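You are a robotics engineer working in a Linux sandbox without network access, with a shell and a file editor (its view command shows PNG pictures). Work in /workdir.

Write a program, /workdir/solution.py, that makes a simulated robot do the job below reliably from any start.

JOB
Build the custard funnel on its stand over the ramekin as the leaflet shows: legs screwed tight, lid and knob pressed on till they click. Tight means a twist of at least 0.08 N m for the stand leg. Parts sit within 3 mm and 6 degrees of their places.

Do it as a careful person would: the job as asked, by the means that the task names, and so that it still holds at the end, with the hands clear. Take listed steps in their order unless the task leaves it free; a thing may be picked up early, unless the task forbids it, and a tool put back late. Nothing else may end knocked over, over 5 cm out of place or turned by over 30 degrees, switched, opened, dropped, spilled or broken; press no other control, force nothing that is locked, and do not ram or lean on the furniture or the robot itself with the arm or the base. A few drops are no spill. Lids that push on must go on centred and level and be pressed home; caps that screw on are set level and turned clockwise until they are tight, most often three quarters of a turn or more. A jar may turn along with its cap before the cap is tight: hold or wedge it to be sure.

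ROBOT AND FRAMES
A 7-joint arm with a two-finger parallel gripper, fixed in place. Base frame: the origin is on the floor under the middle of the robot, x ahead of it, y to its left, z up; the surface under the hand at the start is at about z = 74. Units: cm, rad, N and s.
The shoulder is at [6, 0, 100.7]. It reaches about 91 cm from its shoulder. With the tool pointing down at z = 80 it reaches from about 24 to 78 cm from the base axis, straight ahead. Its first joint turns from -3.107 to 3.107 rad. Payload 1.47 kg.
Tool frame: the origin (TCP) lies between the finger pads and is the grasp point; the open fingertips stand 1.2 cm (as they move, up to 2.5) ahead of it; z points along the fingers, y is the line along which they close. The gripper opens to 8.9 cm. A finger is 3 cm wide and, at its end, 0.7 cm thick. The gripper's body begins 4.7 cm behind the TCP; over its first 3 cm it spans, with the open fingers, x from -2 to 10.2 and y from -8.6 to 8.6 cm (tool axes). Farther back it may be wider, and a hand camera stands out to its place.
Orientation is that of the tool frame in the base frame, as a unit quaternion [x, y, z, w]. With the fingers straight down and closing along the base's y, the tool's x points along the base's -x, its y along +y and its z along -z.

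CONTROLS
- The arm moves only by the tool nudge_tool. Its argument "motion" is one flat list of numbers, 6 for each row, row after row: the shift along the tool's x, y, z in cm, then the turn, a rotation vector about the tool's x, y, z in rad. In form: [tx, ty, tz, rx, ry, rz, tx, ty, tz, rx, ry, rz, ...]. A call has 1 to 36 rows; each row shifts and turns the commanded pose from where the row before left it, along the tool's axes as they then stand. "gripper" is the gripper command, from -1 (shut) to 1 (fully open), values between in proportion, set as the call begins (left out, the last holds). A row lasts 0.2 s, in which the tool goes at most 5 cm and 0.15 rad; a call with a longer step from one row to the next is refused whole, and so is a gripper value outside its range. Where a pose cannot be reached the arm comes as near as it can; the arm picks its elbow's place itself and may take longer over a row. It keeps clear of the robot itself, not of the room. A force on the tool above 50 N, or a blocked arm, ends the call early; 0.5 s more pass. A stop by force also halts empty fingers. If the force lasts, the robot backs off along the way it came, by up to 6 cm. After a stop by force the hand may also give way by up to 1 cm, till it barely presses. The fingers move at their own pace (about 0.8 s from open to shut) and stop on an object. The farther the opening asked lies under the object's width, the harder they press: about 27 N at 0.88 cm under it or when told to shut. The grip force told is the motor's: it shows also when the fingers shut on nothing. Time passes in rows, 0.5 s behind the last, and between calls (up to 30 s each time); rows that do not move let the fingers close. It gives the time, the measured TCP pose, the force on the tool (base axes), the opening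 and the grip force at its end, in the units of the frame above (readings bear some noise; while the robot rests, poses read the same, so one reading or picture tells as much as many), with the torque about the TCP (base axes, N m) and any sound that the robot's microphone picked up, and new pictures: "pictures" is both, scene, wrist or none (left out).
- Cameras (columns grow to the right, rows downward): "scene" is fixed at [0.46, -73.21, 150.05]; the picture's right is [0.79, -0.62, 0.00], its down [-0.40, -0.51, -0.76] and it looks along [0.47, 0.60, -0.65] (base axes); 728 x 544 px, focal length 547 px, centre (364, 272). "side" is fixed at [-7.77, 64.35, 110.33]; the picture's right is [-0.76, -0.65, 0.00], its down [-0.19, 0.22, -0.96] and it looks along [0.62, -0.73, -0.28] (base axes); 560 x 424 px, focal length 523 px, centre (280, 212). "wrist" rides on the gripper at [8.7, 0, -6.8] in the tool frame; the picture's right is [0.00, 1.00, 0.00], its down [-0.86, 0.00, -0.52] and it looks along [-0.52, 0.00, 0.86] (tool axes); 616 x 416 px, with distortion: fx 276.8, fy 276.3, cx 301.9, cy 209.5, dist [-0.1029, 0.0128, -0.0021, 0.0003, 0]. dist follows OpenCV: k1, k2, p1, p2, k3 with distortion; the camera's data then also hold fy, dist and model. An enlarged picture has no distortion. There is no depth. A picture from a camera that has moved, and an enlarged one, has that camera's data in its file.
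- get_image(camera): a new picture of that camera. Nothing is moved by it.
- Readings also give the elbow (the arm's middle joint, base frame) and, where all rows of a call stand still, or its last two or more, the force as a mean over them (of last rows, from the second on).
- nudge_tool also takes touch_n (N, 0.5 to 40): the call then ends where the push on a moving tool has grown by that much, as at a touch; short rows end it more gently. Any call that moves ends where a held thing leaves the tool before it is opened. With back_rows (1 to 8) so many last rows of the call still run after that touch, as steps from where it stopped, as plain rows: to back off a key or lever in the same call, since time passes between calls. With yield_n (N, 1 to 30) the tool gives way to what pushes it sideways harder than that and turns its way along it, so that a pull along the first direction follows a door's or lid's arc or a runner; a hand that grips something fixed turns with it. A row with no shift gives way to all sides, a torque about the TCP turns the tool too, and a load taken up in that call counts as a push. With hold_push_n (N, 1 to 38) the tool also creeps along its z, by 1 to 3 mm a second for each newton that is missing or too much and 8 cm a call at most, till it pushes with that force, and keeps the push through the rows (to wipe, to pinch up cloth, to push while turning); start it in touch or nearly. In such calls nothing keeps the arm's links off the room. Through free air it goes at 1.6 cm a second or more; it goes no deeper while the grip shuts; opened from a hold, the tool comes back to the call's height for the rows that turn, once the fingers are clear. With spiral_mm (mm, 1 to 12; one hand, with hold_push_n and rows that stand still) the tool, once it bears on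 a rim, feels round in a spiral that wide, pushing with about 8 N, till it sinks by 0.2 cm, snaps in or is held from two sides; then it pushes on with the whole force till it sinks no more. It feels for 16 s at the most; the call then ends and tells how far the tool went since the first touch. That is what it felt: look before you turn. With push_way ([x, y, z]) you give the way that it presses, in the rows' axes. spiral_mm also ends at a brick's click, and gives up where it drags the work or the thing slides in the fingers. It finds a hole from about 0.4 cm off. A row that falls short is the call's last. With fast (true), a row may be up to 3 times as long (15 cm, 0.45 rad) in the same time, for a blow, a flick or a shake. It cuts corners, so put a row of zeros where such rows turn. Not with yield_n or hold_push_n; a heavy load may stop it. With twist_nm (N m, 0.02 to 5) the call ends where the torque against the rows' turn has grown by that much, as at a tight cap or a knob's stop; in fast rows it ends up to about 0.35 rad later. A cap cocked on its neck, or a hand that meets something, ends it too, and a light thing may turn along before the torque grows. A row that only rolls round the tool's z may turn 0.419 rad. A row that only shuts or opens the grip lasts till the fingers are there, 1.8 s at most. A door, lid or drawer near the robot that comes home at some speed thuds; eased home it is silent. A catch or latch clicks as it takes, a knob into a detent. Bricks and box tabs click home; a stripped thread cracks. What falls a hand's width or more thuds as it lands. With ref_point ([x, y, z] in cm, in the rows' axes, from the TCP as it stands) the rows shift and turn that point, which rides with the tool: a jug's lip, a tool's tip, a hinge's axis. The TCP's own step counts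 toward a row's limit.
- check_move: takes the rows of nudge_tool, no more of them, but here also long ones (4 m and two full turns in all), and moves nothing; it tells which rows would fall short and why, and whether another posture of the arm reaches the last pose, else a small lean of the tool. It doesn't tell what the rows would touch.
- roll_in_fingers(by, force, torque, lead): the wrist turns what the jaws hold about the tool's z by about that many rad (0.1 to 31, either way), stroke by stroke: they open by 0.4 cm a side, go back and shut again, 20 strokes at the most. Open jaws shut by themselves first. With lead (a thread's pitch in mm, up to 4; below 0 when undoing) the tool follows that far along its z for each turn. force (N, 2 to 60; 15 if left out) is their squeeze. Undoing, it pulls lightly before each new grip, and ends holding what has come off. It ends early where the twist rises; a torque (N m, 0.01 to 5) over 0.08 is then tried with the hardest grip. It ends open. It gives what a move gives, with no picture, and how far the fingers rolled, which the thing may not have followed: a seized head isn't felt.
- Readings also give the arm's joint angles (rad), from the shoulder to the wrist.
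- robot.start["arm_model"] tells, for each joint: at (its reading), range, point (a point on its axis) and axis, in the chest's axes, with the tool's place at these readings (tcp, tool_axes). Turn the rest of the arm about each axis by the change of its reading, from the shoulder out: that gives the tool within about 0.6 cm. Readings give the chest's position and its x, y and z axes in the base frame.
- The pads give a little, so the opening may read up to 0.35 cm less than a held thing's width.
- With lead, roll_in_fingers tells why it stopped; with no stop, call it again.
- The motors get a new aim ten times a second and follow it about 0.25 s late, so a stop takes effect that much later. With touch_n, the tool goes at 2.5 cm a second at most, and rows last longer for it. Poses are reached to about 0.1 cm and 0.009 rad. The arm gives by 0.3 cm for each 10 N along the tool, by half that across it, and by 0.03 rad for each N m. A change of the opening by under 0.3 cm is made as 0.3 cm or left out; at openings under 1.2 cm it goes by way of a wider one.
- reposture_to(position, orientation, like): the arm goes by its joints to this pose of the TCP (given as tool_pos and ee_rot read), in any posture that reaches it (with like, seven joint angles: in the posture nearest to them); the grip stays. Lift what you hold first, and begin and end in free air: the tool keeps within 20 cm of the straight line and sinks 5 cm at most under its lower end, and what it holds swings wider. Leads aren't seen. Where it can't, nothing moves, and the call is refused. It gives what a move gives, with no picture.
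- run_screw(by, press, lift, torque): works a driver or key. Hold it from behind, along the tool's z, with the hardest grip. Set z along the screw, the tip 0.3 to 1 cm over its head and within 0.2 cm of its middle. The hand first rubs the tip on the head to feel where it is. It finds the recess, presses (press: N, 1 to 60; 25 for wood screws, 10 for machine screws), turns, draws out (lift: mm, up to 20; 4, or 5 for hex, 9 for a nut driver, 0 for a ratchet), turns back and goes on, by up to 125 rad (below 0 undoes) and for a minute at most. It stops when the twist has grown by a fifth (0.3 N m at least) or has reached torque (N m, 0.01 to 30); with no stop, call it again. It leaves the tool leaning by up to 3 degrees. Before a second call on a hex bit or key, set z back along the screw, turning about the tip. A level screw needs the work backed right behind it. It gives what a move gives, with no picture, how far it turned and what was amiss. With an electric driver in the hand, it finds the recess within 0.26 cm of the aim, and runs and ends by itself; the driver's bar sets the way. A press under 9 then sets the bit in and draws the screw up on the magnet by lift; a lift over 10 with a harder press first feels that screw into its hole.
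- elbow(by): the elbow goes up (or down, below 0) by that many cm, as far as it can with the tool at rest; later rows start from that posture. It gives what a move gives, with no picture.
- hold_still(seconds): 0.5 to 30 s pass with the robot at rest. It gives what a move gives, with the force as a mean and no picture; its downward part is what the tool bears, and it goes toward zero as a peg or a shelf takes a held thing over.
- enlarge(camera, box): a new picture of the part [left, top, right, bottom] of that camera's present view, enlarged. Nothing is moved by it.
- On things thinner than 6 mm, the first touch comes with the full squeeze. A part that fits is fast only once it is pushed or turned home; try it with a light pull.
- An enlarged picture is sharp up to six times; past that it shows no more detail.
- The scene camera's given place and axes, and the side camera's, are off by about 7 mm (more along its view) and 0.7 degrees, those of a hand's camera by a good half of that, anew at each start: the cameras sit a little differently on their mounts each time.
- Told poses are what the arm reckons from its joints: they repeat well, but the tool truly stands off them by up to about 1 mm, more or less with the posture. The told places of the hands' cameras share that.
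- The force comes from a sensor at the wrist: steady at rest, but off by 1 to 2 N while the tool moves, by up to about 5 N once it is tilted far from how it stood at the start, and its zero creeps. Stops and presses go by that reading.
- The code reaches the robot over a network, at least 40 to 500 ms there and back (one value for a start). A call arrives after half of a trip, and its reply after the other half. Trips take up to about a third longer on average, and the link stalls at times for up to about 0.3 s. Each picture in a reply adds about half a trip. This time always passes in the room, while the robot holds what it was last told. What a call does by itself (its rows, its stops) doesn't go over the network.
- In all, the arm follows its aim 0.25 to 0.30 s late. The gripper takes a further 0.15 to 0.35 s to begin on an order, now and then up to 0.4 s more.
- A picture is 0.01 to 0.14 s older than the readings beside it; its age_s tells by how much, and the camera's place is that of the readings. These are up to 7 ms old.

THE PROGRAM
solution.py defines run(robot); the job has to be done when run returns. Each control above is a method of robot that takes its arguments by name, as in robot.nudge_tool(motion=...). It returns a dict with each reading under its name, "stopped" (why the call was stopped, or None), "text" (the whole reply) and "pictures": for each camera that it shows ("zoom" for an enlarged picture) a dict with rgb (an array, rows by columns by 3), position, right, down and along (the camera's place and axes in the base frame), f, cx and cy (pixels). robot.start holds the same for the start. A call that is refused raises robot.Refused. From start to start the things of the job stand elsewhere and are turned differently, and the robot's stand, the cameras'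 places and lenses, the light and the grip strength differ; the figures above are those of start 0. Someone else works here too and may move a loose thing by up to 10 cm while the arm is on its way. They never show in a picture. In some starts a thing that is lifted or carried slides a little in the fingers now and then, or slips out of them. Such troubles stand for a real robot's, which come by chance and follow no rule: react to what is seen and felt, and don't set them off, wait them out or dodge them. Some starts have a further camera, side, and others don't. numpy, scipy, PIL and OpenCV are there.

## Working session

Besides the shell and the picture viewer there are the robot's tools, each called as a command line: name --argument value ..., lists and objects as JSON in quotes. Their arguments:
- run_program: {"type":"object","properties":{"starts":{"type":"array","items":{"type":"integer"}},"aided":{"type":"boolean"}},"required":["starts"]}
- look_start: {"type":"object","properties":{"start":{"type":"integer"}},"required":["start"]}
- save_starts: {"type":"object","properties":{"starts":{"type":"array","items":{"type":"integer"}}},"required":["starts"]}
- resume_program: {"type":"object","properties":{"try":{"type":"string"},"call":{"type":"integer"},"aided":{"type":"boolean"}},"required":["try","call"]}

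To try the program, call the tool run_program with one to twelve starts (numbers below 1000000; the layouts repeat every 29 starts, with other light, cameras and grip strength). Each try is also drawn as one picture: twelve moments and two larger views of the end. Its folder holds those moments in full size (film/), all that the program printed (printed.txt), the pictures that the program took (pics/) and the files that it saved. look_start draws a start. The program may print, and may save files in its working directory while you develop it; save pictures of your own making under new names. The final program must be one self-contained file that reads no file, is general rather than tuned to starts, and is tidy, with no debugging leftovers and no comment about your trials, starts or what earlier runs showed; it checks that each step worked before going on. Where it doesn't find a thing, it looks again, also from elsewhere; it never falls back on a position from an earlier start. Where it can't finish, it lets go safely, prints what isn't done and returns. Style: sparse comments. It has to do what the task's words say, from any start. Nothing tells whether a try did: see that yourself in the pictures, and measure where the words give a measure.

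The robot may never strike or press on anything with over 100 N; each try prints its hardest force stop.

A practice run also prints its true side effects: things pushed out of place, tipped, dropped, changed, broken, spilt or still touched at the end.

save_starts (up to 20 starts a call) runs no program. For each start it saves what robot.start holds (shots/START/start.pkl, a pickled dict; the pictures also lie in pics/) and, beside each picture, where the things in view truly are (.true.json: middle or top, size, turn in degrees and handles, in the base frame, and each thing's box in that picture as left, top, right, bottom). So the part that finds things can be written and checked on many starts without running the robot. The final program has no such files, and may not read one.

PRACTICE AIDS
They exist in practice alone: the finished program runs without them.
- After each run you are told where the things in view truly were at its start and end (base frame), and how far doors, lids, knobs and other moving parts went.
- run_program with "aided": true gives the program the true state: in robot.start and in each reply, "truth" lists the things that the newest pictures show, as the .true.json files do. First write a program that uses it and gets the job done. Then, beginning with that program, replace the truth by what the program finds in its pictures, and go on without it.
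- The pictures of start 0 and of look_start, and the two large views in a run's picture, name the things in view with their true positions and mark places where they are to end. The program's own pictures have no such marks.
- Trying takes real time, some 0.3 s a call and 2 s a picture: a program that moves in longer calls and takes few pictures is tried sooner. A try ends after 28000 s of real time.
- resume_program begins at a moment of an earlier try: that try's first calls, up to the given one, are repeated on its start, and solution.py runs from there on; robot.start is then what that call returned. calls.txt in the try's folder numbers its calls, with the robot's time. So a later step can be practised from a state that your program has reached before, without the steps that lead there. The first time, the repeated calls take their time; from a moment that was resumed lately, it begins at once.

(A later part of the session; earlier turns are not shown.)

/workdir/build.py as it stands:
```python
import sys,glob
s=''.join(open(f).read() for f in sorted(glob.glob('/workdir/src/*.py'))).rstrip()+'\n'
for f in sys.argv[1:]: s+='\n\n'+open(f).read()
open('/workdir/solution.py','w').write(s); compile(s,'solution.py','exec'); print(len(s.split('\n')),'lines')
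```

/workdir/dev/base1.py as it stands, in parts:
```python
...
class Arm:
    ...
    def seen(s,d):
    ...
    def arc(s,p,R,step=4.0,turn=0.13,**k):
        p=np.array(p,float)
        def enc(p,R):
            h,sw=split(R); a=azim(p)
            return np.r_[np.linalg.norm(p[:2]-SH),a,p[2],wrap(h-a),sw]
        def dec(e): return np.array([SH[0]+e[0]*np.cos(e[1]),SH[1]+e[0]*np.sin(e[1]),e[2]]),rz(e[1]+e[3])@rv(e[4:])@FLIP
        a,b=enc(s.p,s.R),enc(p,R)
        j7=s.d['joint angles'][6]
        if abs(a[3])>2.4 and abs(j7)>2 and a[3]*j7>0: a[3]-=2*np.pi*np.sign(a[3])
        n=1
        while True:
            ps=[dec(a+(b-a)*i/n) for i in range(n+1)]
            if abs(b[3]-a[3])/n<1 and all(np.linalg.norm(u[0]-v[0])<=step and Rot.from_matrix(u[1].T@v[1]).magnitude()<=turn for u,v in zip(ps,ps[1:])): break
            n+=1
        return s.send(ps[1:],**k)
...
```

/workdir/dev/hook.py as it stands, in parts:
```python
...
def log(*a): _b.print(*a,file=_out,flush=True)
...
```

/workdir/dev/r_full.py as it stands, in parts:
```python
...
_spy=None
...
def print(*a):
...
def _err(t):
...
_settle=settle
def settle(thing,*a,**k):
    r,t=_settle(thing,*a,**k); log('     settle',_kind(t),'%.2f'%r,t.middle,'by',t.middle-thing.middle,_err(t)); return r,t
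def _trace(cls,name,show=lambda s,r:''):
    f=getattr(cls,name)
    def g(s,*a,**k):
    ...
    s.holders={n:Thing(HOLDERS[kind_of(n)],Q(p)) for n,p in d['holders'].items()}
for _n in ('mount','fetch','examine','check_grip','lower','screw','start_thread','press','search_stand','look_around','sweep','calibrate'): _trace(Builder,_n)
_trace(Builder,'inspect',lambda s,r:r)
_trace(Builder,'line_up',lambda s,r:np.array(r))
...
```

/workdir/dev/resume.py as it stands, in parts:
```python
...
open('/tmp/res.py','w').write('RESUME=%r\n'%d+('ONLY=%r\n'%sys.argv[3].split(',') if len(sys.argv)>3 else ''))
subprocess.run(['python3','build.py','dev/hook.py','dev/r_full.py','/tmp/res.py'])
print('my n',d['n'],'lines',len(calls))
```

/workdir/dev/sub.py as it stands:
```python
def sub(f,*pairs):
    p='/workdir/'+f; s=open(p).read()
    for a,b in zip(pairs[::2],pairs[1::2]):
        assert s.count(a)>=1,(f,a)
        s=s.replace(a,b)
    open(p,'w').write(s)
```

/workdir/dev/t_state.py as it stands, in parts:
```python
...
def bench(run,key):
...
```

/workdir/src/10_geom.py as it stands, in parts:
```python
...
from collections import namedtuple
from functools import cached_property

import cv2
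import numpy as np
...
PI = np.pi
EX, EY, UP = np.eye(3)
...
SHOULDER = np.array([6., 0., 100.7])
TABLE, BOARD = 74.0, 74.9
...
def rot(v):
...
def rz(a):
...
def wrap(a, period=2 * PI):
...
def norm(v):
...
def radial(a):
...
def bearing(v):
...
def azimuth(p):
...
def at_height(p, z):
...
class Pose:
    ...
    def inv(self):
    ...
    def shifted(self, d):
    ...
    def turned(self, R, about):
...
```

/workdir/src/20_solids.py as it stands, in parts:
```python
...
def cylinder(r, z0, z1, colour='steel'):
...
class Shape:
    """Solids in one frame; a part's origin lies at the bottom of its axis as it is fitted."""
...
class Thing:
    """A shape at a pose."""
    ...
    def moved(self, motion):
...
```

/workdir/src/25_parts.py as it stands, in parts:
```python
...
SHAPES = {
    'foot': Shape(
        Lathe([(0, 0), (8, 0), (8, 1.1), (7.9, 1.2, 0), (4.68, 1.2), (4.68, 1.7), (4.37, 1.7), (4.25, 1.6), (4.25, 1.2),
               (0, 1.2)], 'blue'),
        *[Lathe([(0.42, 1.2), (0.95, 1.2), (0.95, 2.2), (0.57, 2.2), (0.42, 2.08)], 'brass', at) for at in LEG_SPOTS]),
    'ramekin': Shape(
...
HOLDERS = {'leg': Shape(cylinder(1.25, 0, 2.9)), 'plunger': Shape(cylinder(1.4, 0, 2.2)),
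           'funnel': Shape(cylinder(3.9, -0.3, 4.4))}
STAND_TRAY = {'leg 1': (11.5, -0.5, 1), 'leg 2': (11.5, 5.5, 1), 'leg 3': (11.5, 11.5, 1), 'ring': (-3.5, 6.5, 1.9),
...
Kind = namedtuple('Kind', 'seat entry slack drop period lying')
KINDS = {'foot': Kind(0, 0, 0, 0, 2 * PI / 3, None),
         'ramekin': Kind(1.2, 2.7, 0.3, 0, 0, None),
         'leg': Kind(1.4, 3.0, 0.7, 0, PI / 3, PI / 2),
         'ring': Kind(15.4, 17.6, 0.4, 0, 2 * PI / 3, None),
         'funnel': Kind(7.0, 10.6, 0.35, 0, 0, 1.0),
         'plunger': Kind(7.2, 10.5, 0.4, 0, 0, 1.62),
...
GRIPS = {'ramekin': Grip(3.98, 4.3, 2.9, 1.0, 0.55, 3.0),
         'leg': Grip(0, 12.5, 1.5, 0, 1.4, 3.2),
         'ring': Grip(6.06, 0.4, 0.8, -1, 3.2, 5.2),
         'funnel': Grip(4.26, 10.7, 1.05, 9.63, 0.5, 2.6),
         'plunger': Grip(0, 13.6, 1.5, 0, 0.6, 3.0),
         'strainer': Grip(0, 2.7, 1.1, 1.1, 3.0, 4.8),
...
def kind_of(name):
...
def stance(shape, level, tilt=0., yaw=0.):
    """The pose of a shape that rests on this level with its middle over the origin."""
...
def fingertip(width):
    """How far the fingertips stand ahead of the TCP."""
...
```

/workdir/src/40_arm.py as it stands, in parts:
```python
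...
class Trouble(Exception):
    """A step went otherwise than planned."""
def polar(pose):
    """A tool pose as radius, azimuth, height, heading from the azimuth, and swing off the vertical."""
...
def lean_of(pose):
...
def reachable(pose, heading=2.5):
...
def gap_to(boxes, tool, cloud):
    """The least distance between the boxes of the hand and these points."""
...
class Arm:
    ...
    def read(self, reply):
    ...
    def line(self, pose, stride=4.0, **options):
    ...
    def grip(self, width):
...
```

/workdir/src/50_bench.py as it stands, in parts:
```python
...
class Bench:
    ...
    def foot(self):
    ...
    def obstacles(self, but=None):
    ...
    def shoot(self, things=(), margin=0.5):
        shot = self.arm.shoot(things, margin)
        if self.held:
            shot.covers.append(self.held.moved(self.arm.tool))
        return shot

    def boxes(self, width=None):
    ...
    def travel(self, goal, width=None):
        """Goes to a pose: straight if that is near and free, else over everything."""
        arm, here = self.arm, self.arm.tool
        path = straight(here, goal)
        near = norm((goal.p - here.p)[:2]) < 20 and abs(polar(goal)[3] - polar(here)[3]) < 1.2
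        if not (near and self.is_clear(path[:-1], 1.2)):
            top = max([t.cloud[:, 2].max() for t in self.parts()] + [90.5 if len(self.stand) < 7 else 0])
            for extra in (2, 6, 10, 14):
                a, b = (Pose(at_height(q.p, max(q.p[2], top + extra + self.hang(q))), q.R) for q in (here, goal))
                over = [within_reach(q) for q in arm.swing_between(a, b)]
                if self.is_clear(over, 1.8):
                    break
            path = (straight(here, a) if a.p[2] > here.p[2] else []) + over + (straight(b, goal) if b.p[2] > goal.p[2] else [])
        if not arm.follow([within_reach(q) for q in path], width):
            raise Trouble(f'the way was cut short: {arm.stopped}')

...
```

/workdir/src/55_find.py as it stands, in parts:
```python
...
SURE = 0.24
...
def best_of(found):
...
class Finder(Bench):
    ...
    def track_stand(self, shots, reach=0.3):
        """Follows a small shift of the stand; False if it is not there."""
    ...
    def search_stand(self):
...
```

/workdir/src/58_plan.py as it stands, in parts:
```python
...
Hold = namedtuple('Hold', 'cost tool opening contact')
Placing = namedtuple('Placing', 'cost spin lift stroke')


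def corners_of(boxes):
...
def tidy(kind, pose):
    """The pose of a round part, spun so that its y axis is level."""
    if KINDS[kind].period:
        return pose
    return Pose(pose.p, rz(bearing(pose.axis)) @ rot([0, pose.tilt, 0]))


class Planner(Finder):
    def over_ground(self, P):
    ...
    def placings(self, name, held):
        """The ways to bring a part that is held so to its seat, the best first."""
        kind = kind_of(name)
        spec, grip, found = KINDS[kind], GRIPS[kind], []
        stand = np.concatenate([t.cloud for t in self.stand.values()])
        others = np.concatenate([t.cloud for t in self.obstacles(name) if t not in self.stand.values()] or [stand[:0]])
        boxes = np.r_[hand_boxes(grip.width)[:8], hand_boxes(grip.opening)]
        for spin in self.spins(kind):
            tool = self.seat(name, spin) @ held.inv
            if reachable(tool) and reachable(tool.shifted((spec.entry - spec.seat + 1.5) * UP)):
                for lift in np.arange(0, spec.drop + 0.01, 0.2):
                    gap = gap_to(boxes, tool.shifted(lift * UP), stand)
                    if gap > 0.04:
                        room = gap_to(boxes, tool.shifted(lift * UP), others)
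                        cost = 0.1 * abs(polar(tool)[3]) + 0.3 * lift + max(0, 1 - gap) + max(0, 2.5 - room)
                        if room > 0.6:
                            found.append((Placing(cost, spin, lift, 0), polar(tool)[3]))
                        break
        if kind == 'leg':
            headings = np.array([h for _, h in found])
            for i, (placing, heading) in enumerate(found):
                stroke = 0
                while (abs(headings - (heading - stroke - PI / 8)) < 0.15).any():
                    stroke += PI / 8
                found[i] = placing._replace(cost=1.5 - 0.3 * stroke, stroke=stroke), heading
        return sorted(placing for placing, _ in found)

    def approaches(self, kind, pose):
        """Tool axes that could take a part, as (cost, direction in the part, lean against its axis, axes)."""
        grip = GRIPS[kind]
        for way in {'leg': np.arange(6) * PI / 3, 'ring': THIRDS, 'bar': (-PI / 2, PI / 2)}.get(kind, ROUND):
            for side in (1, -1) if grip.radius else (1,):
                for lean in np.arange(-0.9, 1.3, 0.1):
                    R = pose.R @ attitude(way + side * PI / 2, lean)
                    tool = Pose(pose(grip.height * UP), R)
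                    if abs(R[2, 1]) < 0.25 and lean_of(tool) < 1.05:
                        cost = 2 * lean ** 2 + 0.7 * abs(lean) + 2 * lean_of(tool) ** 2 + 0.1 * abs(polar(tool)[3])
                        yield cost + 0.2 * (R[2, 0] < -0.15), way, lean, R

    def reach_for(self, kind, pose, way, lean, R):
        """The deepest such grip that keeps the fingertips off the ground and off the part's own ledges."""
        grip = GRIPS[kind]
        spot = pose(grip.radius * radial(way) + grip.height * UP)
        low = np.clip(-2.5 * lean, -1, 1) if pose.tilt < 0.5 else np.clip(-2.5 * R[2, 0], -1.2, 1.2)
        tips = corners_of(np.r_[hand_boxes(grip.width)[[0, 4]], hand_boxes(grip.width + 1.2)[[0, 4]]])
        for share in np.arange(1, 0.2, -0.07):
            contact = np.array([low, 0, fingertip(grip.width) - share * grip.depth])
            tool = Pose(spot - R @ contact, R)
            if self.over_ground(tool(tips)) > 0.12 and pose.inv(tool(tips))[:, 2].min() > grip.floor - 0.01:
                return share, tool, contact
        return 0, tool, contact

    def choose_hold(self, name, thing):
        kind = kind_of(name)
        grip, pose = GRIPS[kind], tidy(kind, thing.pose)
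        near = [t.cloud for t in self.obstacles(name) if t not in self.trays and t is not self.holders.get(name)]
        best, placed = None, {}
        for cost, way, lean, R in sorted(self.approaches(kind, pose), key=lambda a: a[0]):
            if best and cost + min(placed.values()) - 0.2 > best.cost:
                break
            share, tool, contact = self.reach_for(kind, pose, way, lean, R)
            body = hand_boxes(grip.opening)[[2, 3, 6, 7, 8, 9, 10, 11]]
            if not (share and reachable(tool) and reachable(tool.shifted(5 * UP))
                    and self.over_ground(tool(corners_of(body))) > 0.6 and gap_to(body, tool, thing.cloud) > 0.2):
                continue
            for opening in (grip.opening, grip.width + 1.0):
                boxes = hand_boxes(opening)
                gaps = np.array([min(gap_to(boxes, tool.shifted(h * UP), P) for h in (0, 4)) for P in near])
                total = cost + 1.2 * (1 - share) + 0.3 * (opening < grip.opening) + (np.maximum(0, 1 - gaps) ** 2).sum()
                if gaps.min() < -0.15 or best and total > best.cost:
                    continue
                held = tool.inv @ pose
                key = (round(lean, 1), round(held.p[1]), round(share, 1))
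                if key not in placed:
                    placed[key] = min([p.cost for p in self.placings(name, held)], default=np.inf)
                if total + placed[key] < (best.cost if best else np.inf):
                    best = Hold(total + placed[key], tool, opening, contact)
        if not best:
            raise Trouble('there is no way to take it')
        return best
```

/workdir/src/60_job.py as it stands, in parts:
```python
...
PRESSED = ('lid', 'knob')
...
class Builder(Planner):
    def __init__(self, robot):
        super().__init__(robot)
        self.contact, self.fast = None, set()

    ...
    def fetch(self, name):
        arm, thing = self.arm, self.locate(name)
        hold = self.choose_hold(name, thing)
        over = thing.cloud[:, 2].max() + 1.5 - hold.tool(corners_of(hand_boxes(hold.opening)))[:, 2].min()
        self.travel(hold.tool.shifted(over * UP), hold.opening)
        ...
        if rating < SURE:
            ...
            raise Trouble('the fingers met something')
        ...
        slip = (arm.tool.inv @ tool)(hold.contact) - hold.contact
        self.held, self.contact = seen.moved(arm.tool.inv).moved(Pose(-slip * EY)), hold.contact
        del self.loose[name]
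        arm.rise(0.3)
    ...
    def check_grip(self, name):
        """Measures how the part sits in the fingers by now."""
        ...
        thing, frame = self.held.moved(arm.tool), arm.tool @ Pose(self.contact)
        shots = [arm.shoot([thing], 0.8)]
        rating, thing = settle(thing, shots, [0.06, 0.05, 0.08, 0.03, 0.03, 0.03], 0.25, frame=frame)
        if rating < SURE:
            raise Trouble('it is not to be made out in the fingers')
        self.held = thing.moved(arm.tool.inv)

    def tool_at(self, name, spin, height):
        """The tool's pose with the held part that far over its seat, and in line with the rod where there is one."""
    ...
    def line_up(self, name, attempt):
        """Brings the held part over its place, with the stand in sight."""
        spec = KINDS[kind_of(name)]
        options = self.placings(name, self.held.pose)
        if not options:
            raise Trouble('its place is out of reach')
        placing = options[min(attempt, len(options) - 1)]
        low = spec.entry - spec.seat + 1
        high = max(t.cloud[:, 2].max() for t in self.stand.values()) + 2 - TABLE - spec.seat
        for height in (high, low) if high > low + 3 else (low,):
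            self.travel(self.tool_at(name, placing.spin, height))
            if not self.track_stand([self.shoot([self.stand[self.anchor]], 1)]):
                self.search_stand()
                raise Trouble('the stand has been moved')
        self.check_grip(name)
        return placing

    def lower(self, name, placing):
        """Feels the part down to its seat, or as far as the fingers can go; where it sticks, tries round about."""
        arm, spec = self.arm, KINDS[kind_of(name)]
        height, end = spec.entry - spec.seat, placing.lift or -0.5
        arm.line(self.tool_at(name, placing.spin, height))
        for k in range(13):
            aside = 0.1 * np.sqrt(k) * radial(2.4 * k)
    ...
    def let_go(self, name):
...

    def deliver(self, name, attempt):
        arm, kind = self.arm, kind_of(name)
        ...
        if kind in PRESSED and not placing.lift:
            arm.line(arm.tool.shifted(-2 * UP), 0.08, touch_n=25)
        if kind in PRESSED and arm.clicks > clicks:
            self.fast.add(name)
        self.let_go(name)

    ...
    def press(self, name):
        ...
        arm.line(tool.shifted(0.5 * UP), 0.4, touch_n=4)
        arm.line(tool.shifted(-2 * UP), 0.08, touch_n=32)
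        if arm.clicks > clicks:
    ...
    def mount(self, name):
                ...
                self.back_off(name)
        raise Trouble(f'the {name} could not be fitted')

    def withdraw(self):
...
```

View /workdir/pics/m.png

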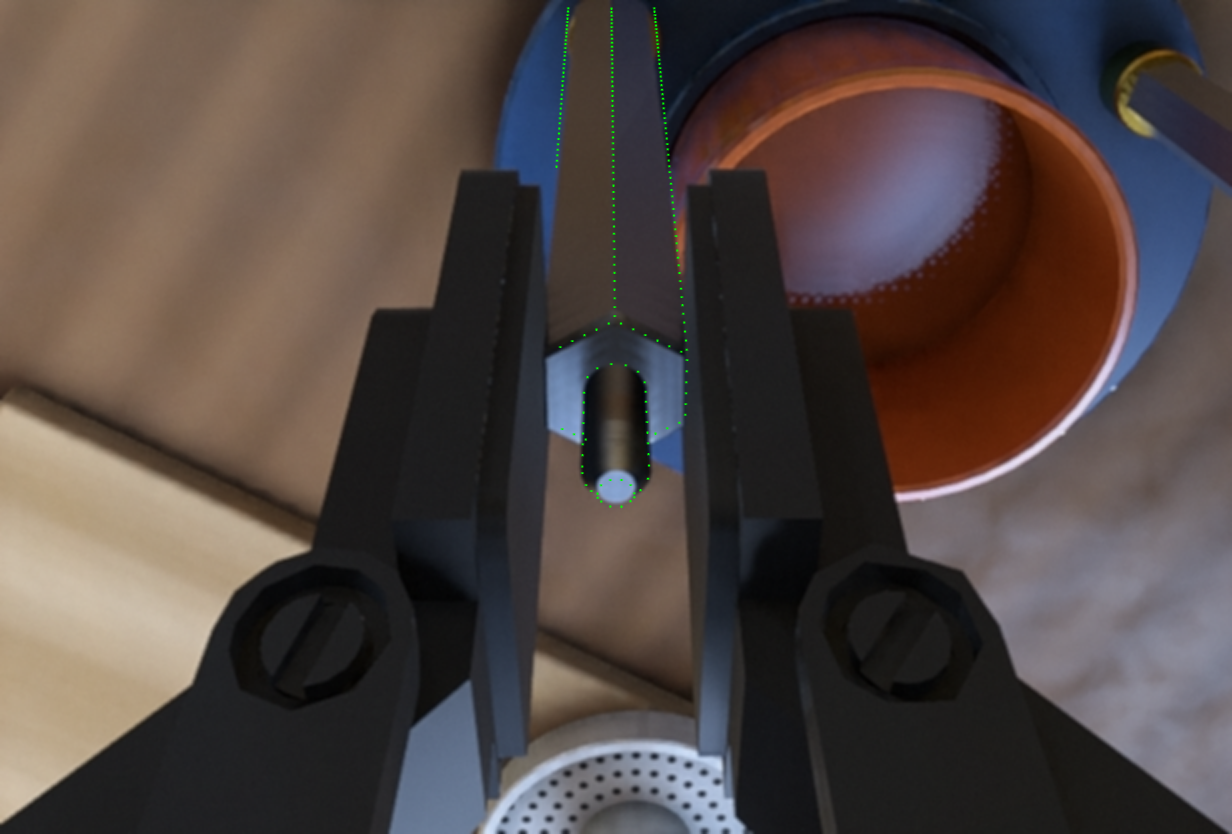

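```bash
cd /workdir && python3 - <<'EOF'
exec(open('dev/sub.py').read())
sub('src/25_parts.py',"Kind(1.4, 3.0, 0.7,","Kind(1.4, 3.0, 0.76,",
"""           'funnel': Shape(cylinder(3.9, -0.3, 4.4))}""",
"""           'funnel': Shape(cylinder(3.9, -0.3, 4.4)), 'ring': Shape(cylinder(5.5, -1, -0.2))}""")
sub('src/50_bench.py',"for extra in (2, 6, 10, 14):","for extra in np.arange(4 if self.held else 2, 17, 4):")
sub('src/58_plan.py',
"""Placing = namedtuple('Placing', 'cost spin lift stroke')
""","""Placing = namedtuple('Placing', 'cost spin lift stroke')
REGRIP = 5.0
""",
'''    """The pose of a round part, spun so that its y axis is level."""
    if KINDS[kind].period:
        return pose
    return Pose(pose.p, rz(bearing(pose.axis)) @ rot([0, pose.tilt, 0]))
''','''    """The pose of a round part, spun so that its y axis is level; of a lying leg, as the jaws will roll it."""
    if KINDS[kind].period and pose.tilt < 0.5:
        return pose
    return Pose(pose.p, rz(bearing(pose.axis)) @ rot([0, pose.tilt, 0]) @ rz(KINDS[kind].period / 2))


def slant_cost(lean):
    return 2 * lean ** 2 + 0.7 * abs(lean)
''',
"if reachable(tool) and reachable(tool.shifted((spec.entry - spec.seat + 1.5) * UP)):",
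"if lean_of(tool) < 1.1 and reachable(tool) and reachable(tool.shifted((spec.entry - spec.seat + 2) * UP)):",
"""                for lean in np.arange(-0.9, 1.3, 0.1):""","""                for lean in np.arange(-1.7, 1.75, 0.1):""",
"""                        cost = 2 * lean ** 2 + 0.7 * abs(lean) + 2 * lean_of(tool) ** 2 + 0.1 * abs(polar(tool)[3])
                        yield cost + 0.2 * (R[2, 0] < -0.15), way, lean, R
""","""                        cost = 2 * lean_of(tool) ** 2 + 0.1 * abs(polar(tool)[3]) + 0.2 * (R[2, 0] < -0.15)
                        yield cost + min(slant_cost(lean), REGRIP), way, lean, R
""",
"""        low = np.clip(-2.5 * lean, -1, 1) if pose.tilt < 0.5 else np.clip(-2.5 * R[2, 0], -1.2, 1.2)""",
"""        low = np.clip(-2.5 * lean, -1, 1) if pose.tilt < 0.5 else np.clip(-2.5 * R[2, 0], -1.2, 1.2)""",
"""            if self.over_ground(tool(tips)) > 0.12 and pose.inv(tool(tips))[:, 2].min() > grip.floor - 0.01:""",
"""            if self.over_ground(tool(tips)) > 0.12 and pose.inv(tool(tips))[:, 2].min() > grip.floor - 0.01:""",
"""                    placed[key] = min([p.cost for p in self.placings(name, held)], default=np.inf)
                if total + placed[key] < (best.cost if best else np.inf):
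""","""                    placed[key] = min([p.cost for p in self.placings(name, held)],
                                      default=max(0, REGRIP - slant_cost(lean)))
                if not best or total + placed[key] < best.cost:
""",
"if best and cost + min(placed.values()) - 0.2 > best.cost:","if best and cost + least - 0.2 > best.cost:",
"        best, placed = None, {}\n","        best, placed, least = None, {}, 0\n",
"""                    best = Hold(total + placed[key], tool, opening, contact)
""","""                    best = Hold(total + placed[key], tool, opening, contact)
                    least = min(placed[key], 0.8)
""",
"""            raise Trouble('there is no way to take it')
        return best
""","""            raise Trouble('there is no way to take it')
        return best

    def parking(self, name, rest):
        \"\"\"A roomy place on a board for the held part, resting as it did, but with its top toward the robot.\"\"\"
        shape, found = self.held.shape, []
        cloud = np.concatenate([t.cloud for t in self.obstacles(name) if t not in self.trays])
        spots = [tray.pose([x, y, 0]) for tray in self.trays for x in (-11, -8, -5) for y in np.arange(-10, 11, 2.5)]
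        for spot in spots:
            for turn in (0, -0.6, 0.6, -1.2, 1.2):
                R = rz(azimuth(spot) + PI + turn - bearing(rest.axis) if rest.tilt > 0.5 else turn) @ rest.R
                pose = Pose(at_height(spot - R @ shape.middle, BOARD - (shape.cloud @ R[2]).min()), R)
                tool = pose @ self.held.pose.inv
                room = norm((cloud - spot)[:, :2]).min() - shape.size / 2
                if reachable(tool) and room > 1.5 and gap_to(self.boxes(), tool, cloud) > 1:
                    found.append((min(room, 9) - 3 * abs(turn) - 0.2 * abs(polar(tool)[0] - 48), pose))
        return best_of(found)[1] or rest
""")
sub('src/60_job.py',
"self.contact, self.fast = None, set()","self.contact, self.rest, self.fast = None, None, set()",
"""        self.held, self.contact = seen.moved(arm.tool.inv).moved(Pose(-slip * EY)), hold.contact
""","""        self.rest, self.contact = tidy('leg', seen.pose) if kind_of(name) == 'leg' else seen.pose, hold.contact
        self.held = Thing(seen.shape, (arm.tool.inv @ self.rest).shifted(-slip * EY))
""",
"""        shots = [arm.shoot([thing], 0.8)]
        rating, thing = settle(thing, shots, [0.06, 0.05, 0.08, 0.03, 0.03, 0.03], 0.25, frame=frame)
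        if rating < SURE:
""","""        shots, found = [arm.shoot([thing], 0.8)], []
        for slides, turns in ((np.arange(-0.4, 3, 0.4), [0]), (np.arange(-0.4, 1.7, 0.4), [-0.3, -0.15, 0.15, 0.3])):
            for slide, turn in product(slides, turns):
                guess = Thing(thing.shape, thing.pose.turned(rot(turn * frame.R[:, 1]), frame.p).shifted(-slide * UP))
                rating, guess = settle(guess, shots, [0.06, 0.05, 0.12, 0.03, 0.03, 0.03], 0.25, frame=frame)
                found.append((rating - 0.02 * abs(slide), guess))
            rating, best = best_of(found)
            if rating > 2 * SURE:
                break
        if rating < SURE:
""",
"        self.held = thing.moved(arm.tool.inv)\n","        self.held = best.moved(arm.tool.inv)\n",
'''        spec = KINDS[kind_of(name)]
        options = self.placings(name, self.held.pose)
        if not options:
            raise Trouble('its place is out of reach')
        placing = options[min(attempt, len(options) - 1)]
        low = spec.entry - spec.seat + 1
        high = max(t.cloud[:, 2].max() for t in self.stand.values()) + 2 - TABLE - spec.seat
        for height in (high, low) if high > low + 3 else (low,):
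            self.travel(self.tool_at(name, placing.spin, height))
            if not self.track_stand([self.shoot([self.stand[self.anchor]], 1)]):
                self.search_stand()
                raise Trouble('the stand has been moved')
        self.check_grip(name)
        return placing
''','''        spec = KINDS[kind_of(name)]
        low = spec.entry - spec.seat + 1
        high = max(t.cloud[:, 2].max() for t in self.stand.values()) + 3.5 - TABLE - spec.seat
        for height in (max(high, low + 2), low):
            options = self.placings(name, self.held.pose)
            if not options:
                self.set_down(name, self.parking(name, self.rest))
                raise Trouble('it needs another grip')
            if height > low:
                placing = options[min(attempt, len(options) - 1)]
                self.travel(self.tool_at(name, placing.spin, height))
            else:
                placing = min(options, key=lambda p: abs(wrap(p.spin - placing.spin)))
                if not self.arm.line(self.tool_at(name, placing.spin, height), 0.5, touch_n=5):
                    raise Trouble('it met something')
            if not self.track_stand([self.shoot([self.stand[self.anchor]], 1)]):
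                self.search_stand()
                raise Trouble('the stand has been moved')
            self.check_grip(name)
        return placing
''',
"""    def deliver(self, name, attempt):""","""    def set_down(self, name, pose):
        tool = pose @ self.held.pose.inv
        self.travel(tool.shifted(7 * UP))
        self.arm.line(tool.shifted(-0.3 * UP), 0.2, touch_n=3)
        self.let_go(name)

    def deliver(self, name, attempt):""",
"""            arm.line(arm.tool.shifted(-2 * UP), 0.08, touch_n=25)
        if kind in PRESSED and arm.clicks > clicks:
            self.fast.add(name)
""","""            arm.line(arm.tool.shifted(-3.2 * UP), 0.08, touch_n=24)
        if kind in PRESSED and arm.clicks > clicks:
            self.fast.add(name)
            off = self.held.moved(arm.tool).middle - self.stand['ring'].middle
            arm.line(arm.tool.shifted(-at_height(off, 0)), 0.1, touch_n=5)
""",
"arm.line(tool.shifted(-2 * UP), 0.08, touch_n=32)","arm.line(tool.shifted(-3.2 * UP), 0.08, touch_n=32)",
"""        raise Trouble(f'the {name} could not be fitted')
""","""        if self.held:
            self.set_down(name, self.rest)
        raise Trouble(f'the {name} could not be fitted')
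""")
sub('src/10_geom.py',"from functools import cached_property\n","from functools import cached_property\nfrom itertools import product\n")
sub('dev/r_full.py',"""    r,t=_settle(thing,*a,**k); log(""","""    r,t=_settle(thing,*a,**k)
    if _spy.tag.startswith('check_grip'): return r,t
    log(""",
"'examine','check_grip',","'examine','set_down',",
"_trace(Builder,'inspect',","""_cg=Builder.check_grip
def _check(s,name):
    a=s.held.moved(s.arm.tool); _cg(s,name); b=s.held.moved(s.arm.tool); return 'by %s %s'%(b.middle-a.middle,_err(b))
Builder.check_grip=_check; _trace(Builder,'check_grip',lambda s,r:r)
_trace(Builder,'inspect',""")
EOF
python3 dev/t_state.py; cat > /tmp/t.py <<'EOF'
__name__='x'
exec(open('/workdir/dev/t_state.py').read())
rng=np.random.default_rng(0)
for name in ('spring','knob','leg 2','plunger'):
  for k in range(4):
    b=bench('019_start43',name); kind=kind_of(name)
    p=SHOULDER+rng.uniform(40,72)*radial(azimuth(b.foot.middle)+rng.choice([-1,1])*rng.uniform(0.35,0.6)); yaw=rng.uniform(-PI,PI)
    t=Thing(SHAPES[kind],stance(SHAPES[kind],BOARD,KINDS[kind].lying,yaw+azimuth(p)).shifted(at_height(p,0))); b.loose[name]=t; out=''
    for rep in range(2):
        t0=time.time()
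        try: h=b.choose_hold(name,t)
        except Trouble as e: out+=str(e); break
        held=h.tool.inv@tidy(kind,t.pose); P=b.placings(name,held)
        out+=' cost %.1f lean %.1f head %.1f %s %.0fs |'%(h.cost,lean_of(h.tool),polar(h.tool)[3],np.array(P[0]) if P else 'relay',time.time()-t0)
        if P: break
        b.held=Thing(t.shape,held); b.arm=type('A',(),dict(width=GRIPS[kind].width)); t=Thing(t.shape,b.parking(name,tidy(kind,t.pose))); b.held=None; b.loose[name]=t; out+=' at %s'%t.middle
    print(name,'r %.0f yaw %.1f'%(norm((p-SHOULDER)[:2]),yaw),out,flush=True)
EOF
python3 /tmp/t.py
```

```text
[39.579 -4.355 75.1  ] {'collar': array([ 56.572, -33.737,  76.1  ]), 'bar': array([ 48.161, -31.391,  76.2  ]), 'lid': array([ 51.318, -43.138,  76.1  ]), 'knob': array([ 64.779, -39.955,  75.495]), 'spring': array([ 62.422, -42.465,  74.585])} [(array([ 45.164, -31.268,  74.45 ]), np.float64(-2.3454600301475375)), (array([45.785, 21.789, 74.45 ]), np.float64(1.3345332964187133))]
there is no way to take it
[ 48.644 -10.808  75.1  ] {'knob': array([ 68.787, -48.178,  75.253])} [(array([ 45.056, -40.498,  74.45 ]), np.float64(-2.7802777008723196)), (array([44.808, 18.265, 74.45 ]), np.float64(-1.3344187048596874))]
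3.1003145769528437 0.776073178824431 [78.591 -0.659 77.329  0.622  0.452 -0.631  0.   ] 4.4 [-1.2    0.     1.622]
[Placing(cost=np.float64(0.6937006285569847), spin=np.float64(0.0), lift=np.float64(0.0), stroke=0), Placing(cost=np.float64(0.7724608902437299), spin=np.float64(3.141592653589793), lift=np.float64(0.0), stroke=0)]
spring r 60 yaw -3.0  cost 6.2 lean 0.0 head 0.1 relay 0s | at [23.992 45.406 75.482] cost 5.5 lean 0.9 head -0.0 [1.936 1.963 3.4   0.   ] 10s |
spring r 66 yaw 0.7  cost 5.7 lean 0.0 head 0.7 relay 0s | at [18.304 46.692 75.482] cost 5.6 lean 0.9 head 1.2 [1.936 1.963 3.4   0.   ] 12s |
spring r 63 yaw 2.0  cost 6.6 lean 0.0 head -1.2 relay 5s | at [23.992 45.406 75.482] cost 5.5 lean 0.9 head -0.0 [1.936 1.963 3.4   0.   ] 10s |
spring r 40 yaw -2.9  cost 5.5 lean 0.9 head 0.2 [1.936 1.963 3.4   0.   ] 12s |
knob r 63 yaw 0.3  cost 5.4 lean 0.0 head 0.3 relay 0s | at [18.304 46.692 76.086] cost 3.3 lean 1.0 head -1.2 [0.76  3.142 0.    0.   ] 3s |
knob r 50 yaw -3.0  cost 3.2 lean 1.0 head 0.2 [0.76  3.142 0.    0.   ] 2s |
knob r 44 yaw 0.7  cost 3.4 lean 1.0 head -2.4 [0.76  3.142 0.    0.   ] 3s |
knob r 52 yaw 3.0  cost 3.2 lean 1.0 head -0.1 [0.76  3.142 0.    0.   ] 2s |
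leg 2 r 62 yaw -0.7 there is no way to take it
leg 2 r 44 yaw 0.2 there is no way to take it
leg 2 r 50 yaw 2.7 there is no way to take it
leg 2 r 51 yaw -1.1  cost 5.2 lean 0.8 head 2.1 [1.029 2.749 0.    1.571] 1s |
plunger r 59 yaw 2.5 there is no way to take it
plunger r 47 yaw -2.6  cost 3.4 lean 0.9 head 0.6 [0.133 3.927 0.    0.   ] 0s |
plunger r 67 yaw 2.4 there is no way to take it
plunger r 42 yaw -2.2 there is no way to take it
```

```bash
cd /workdir && sed -i 's/^REGRIP = 5.0/REGRIP = 7.0/' src/58_plan.py && python3 - <<'EOF'
s=open('/tmp/t.py').read()
s=s.replace("('spring','knob','leg 2','plunger')","('leg 3','plunger','funnel')").replace("range(4)","range(6)")
s=s.replace("""    p=SHOULDER+""","""    while True:
     p=SHOULDER+""").replace("""    t=Thing(SHAPES[kind],stance""","""     t=Thing(SHAPES[kind],stance""").replace("""out=''
""","""out=''
     from scipy.spatial import cKDTree
     if cKDTree(np.concatenate([o.cloud for o in b.obstacles(name) if o not in b.trays])[:,:2]).query(t.cloud[:,:2])[0].min()>1.5: break
""")
open('/tmp/t.py','w').write(s)
EOF
python3 /tmp/t.py
```

```text
leg 3 r 72 yaw 1.6 there is no way to take it
leg 3 r 63 yaw 0.1  cost 8.2 lean 0.1 head 0.1 relay 0s | at [30.689 30.704 75.708] cost 4.9 lean 0.8 head -0.7 [1.147 2.356 0.    1.178] 1s |
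leg 3 r 58 yaw -1.6  cost 5.3 lean 0.7 head 1.6 [1.147 2.356 0.    1.178] 1s |
leg 3 r 58 yaw 2.0  cost 5.2 lean 0.8 head -1.2 [1.147 2.356 0.    1.178] 1s |
leg 3 r 58 yaw -2.2  cost 4.7 lean 1.0 head 1.0 [0.793 3.534 0.    2.356] 1s |
leg 3 r 46 yaw 1.4  cost 5.2 lean 0.8 head -1.8 [1.147 2.356 0.    1.178] 1s |
plunger r 68 yaw -2.1 there is no way to take it
plunger r 55 yaw -2.6 there is no way to take it
plunger r 68 yaw 1.3  cost 7.5 lean 0.0 head 1.2 relay 0s | at [18.304 46.692 75.572]there is no way to take it
plunger r 54 yaw 3.0 there is no way to take it
plunger r 65 yaw -0.7 there is no way to take it
plunger r 42 yaw -0.4 there is no way to take it
funnel r 41 yaw 2.4  cost 2.7 lean 1.0 head -0.9 [0.534 3.142 0.    0.   ] 2s |
funnel r 40 yaw 1.4  cost 2.8 lean 1.0 head -1.9 [0.534 3.142 0.    0.   ] 3s |
funnel r 42 yaw -1.9  cost 2.7 lean 1.0 head 1.3 [0.534 3.142 0.    0.   ] 2s |
funnel r 53 yaw 0.9  cost 2.9 lean 0.9 head 0.8 [0.585 0.    0.    0.   ] 1s |
funnel r 64 yaw -0.5 there is no way to take it
funnel r 53 yaw -2.5  cost 2.7 lean 1.0 head 0.6 [0.534 3.142 0.    0.   ] 2s |
```

```bash
cd /workdir && python3 - <<'EOF'
exec(open('dev/sub.py').read())
sub('src/58_plan.py',"""        for share in np.arange(1, 0.2, -0.07):
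            contact = np.array([low, 0, fingertip(grip.width) - share * grip.depth])
""","""        for depth in np.arange(grip.depth, 0.12, -0.05):
            contact = np.array([low, 0, fingertip(grip.width) - depth])
""","                return share, tool, contact\n","                return depth / grip.depth, tool, contact\n")
EOF
sed -i "s/('leg 3','plunger','funnel')/('plunger',)/" /tmp/t.py; python3 /tmp/t.py; python3 dev/t_plan.py 0 1 14 15 19; python3 build.py dev/hook.py dev/r_full.py
```

```text
plunger r 40 yaw -2.9  cost 7.7 lean 0.3 head 0.2 relay 0s | at [18.304 46.692 75.572] cost 8.1 lean 0.0 head -0.0 relay 0s | at [18.304 46.692 75.572]
plunger r 52 yaw 3.0  cost 8.1 lean 0.0 head -0.1 relay 0s | at [18.304 46.692 75.572] cost 8.1 lean 0.0 head -0.0 relay 0s | at [18.304 46.692 75.572]
plunger r 44 yaw 0.2  cost 8.1 lean 0.0 head 0.1 relay 0s | at [18.304 46.692 75.572] cost 8.1 lean 0.0 head -0.7 relay 0s | at [18.304 46.692 75.572]
plunger r 59 yaw 2.5  cost 8.2 lean 0.0 head -0.8 relay 0s | at [18.304 46.692 75.572] cost 8.1 lean 0.0 head 0.0 relay 0s | at [18.304 46.692 75.572]
plunger r 42 yaw -2.2  cost 8.2 lean 0.0 head 1.1 relay 0s | at [18.304 46.692 75.572] cost 8.1 lean 0.0 head 0.0 relay 0s | at [18.304 46.692 75.572]
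plunger r 72 yaw 1.6 there is no way to take it
0 35s spring c1.6 l0.0 o3.0 d0.7 lift2.2 st0.0
1 33s leg 1 c1.2 l0.4 o3.2 d1.5 lift0.0 st4.3 | leg 2 c0.7 l0.3 o3.2 d1.5 lift0.0 st4.7 | leg 3 c0.4 l0.1 o3.2 d1.5 lift0.0 st4.3 | spring c1.6 l0.0 o3.0 d0.7 lift2.2 st0.0
14 26s spring c1.7 l0.1 o3.0 d0.7 lift2.4 st0.0 | collar c1.5 l0.2 o3.4 d0.6 lift1.0 st0.0 | knob c2.0 l0.6 o4.4 d0.9 lift0.0 st0.0
15 30s spring c1.7 l0.1 o3.0 d0.7 lift2.4 st0.0 | collar c1.7 l0.3 o3.4 d0.6 lift1.0 st0.0 | knob c0.9 l0.3 o4.4 d0.9 lift0.0 st0.0
19 29s plunger c0.1 l0.1 o3.0 d1.5 lift0.0 st0.0 | spring c1.6 l0.0 o3.0 d0.7 lift2.2 st0.0 | collar c1.7 l0.3 o3.4 d0.6 lift1.0 st0.0
1622 lines
```

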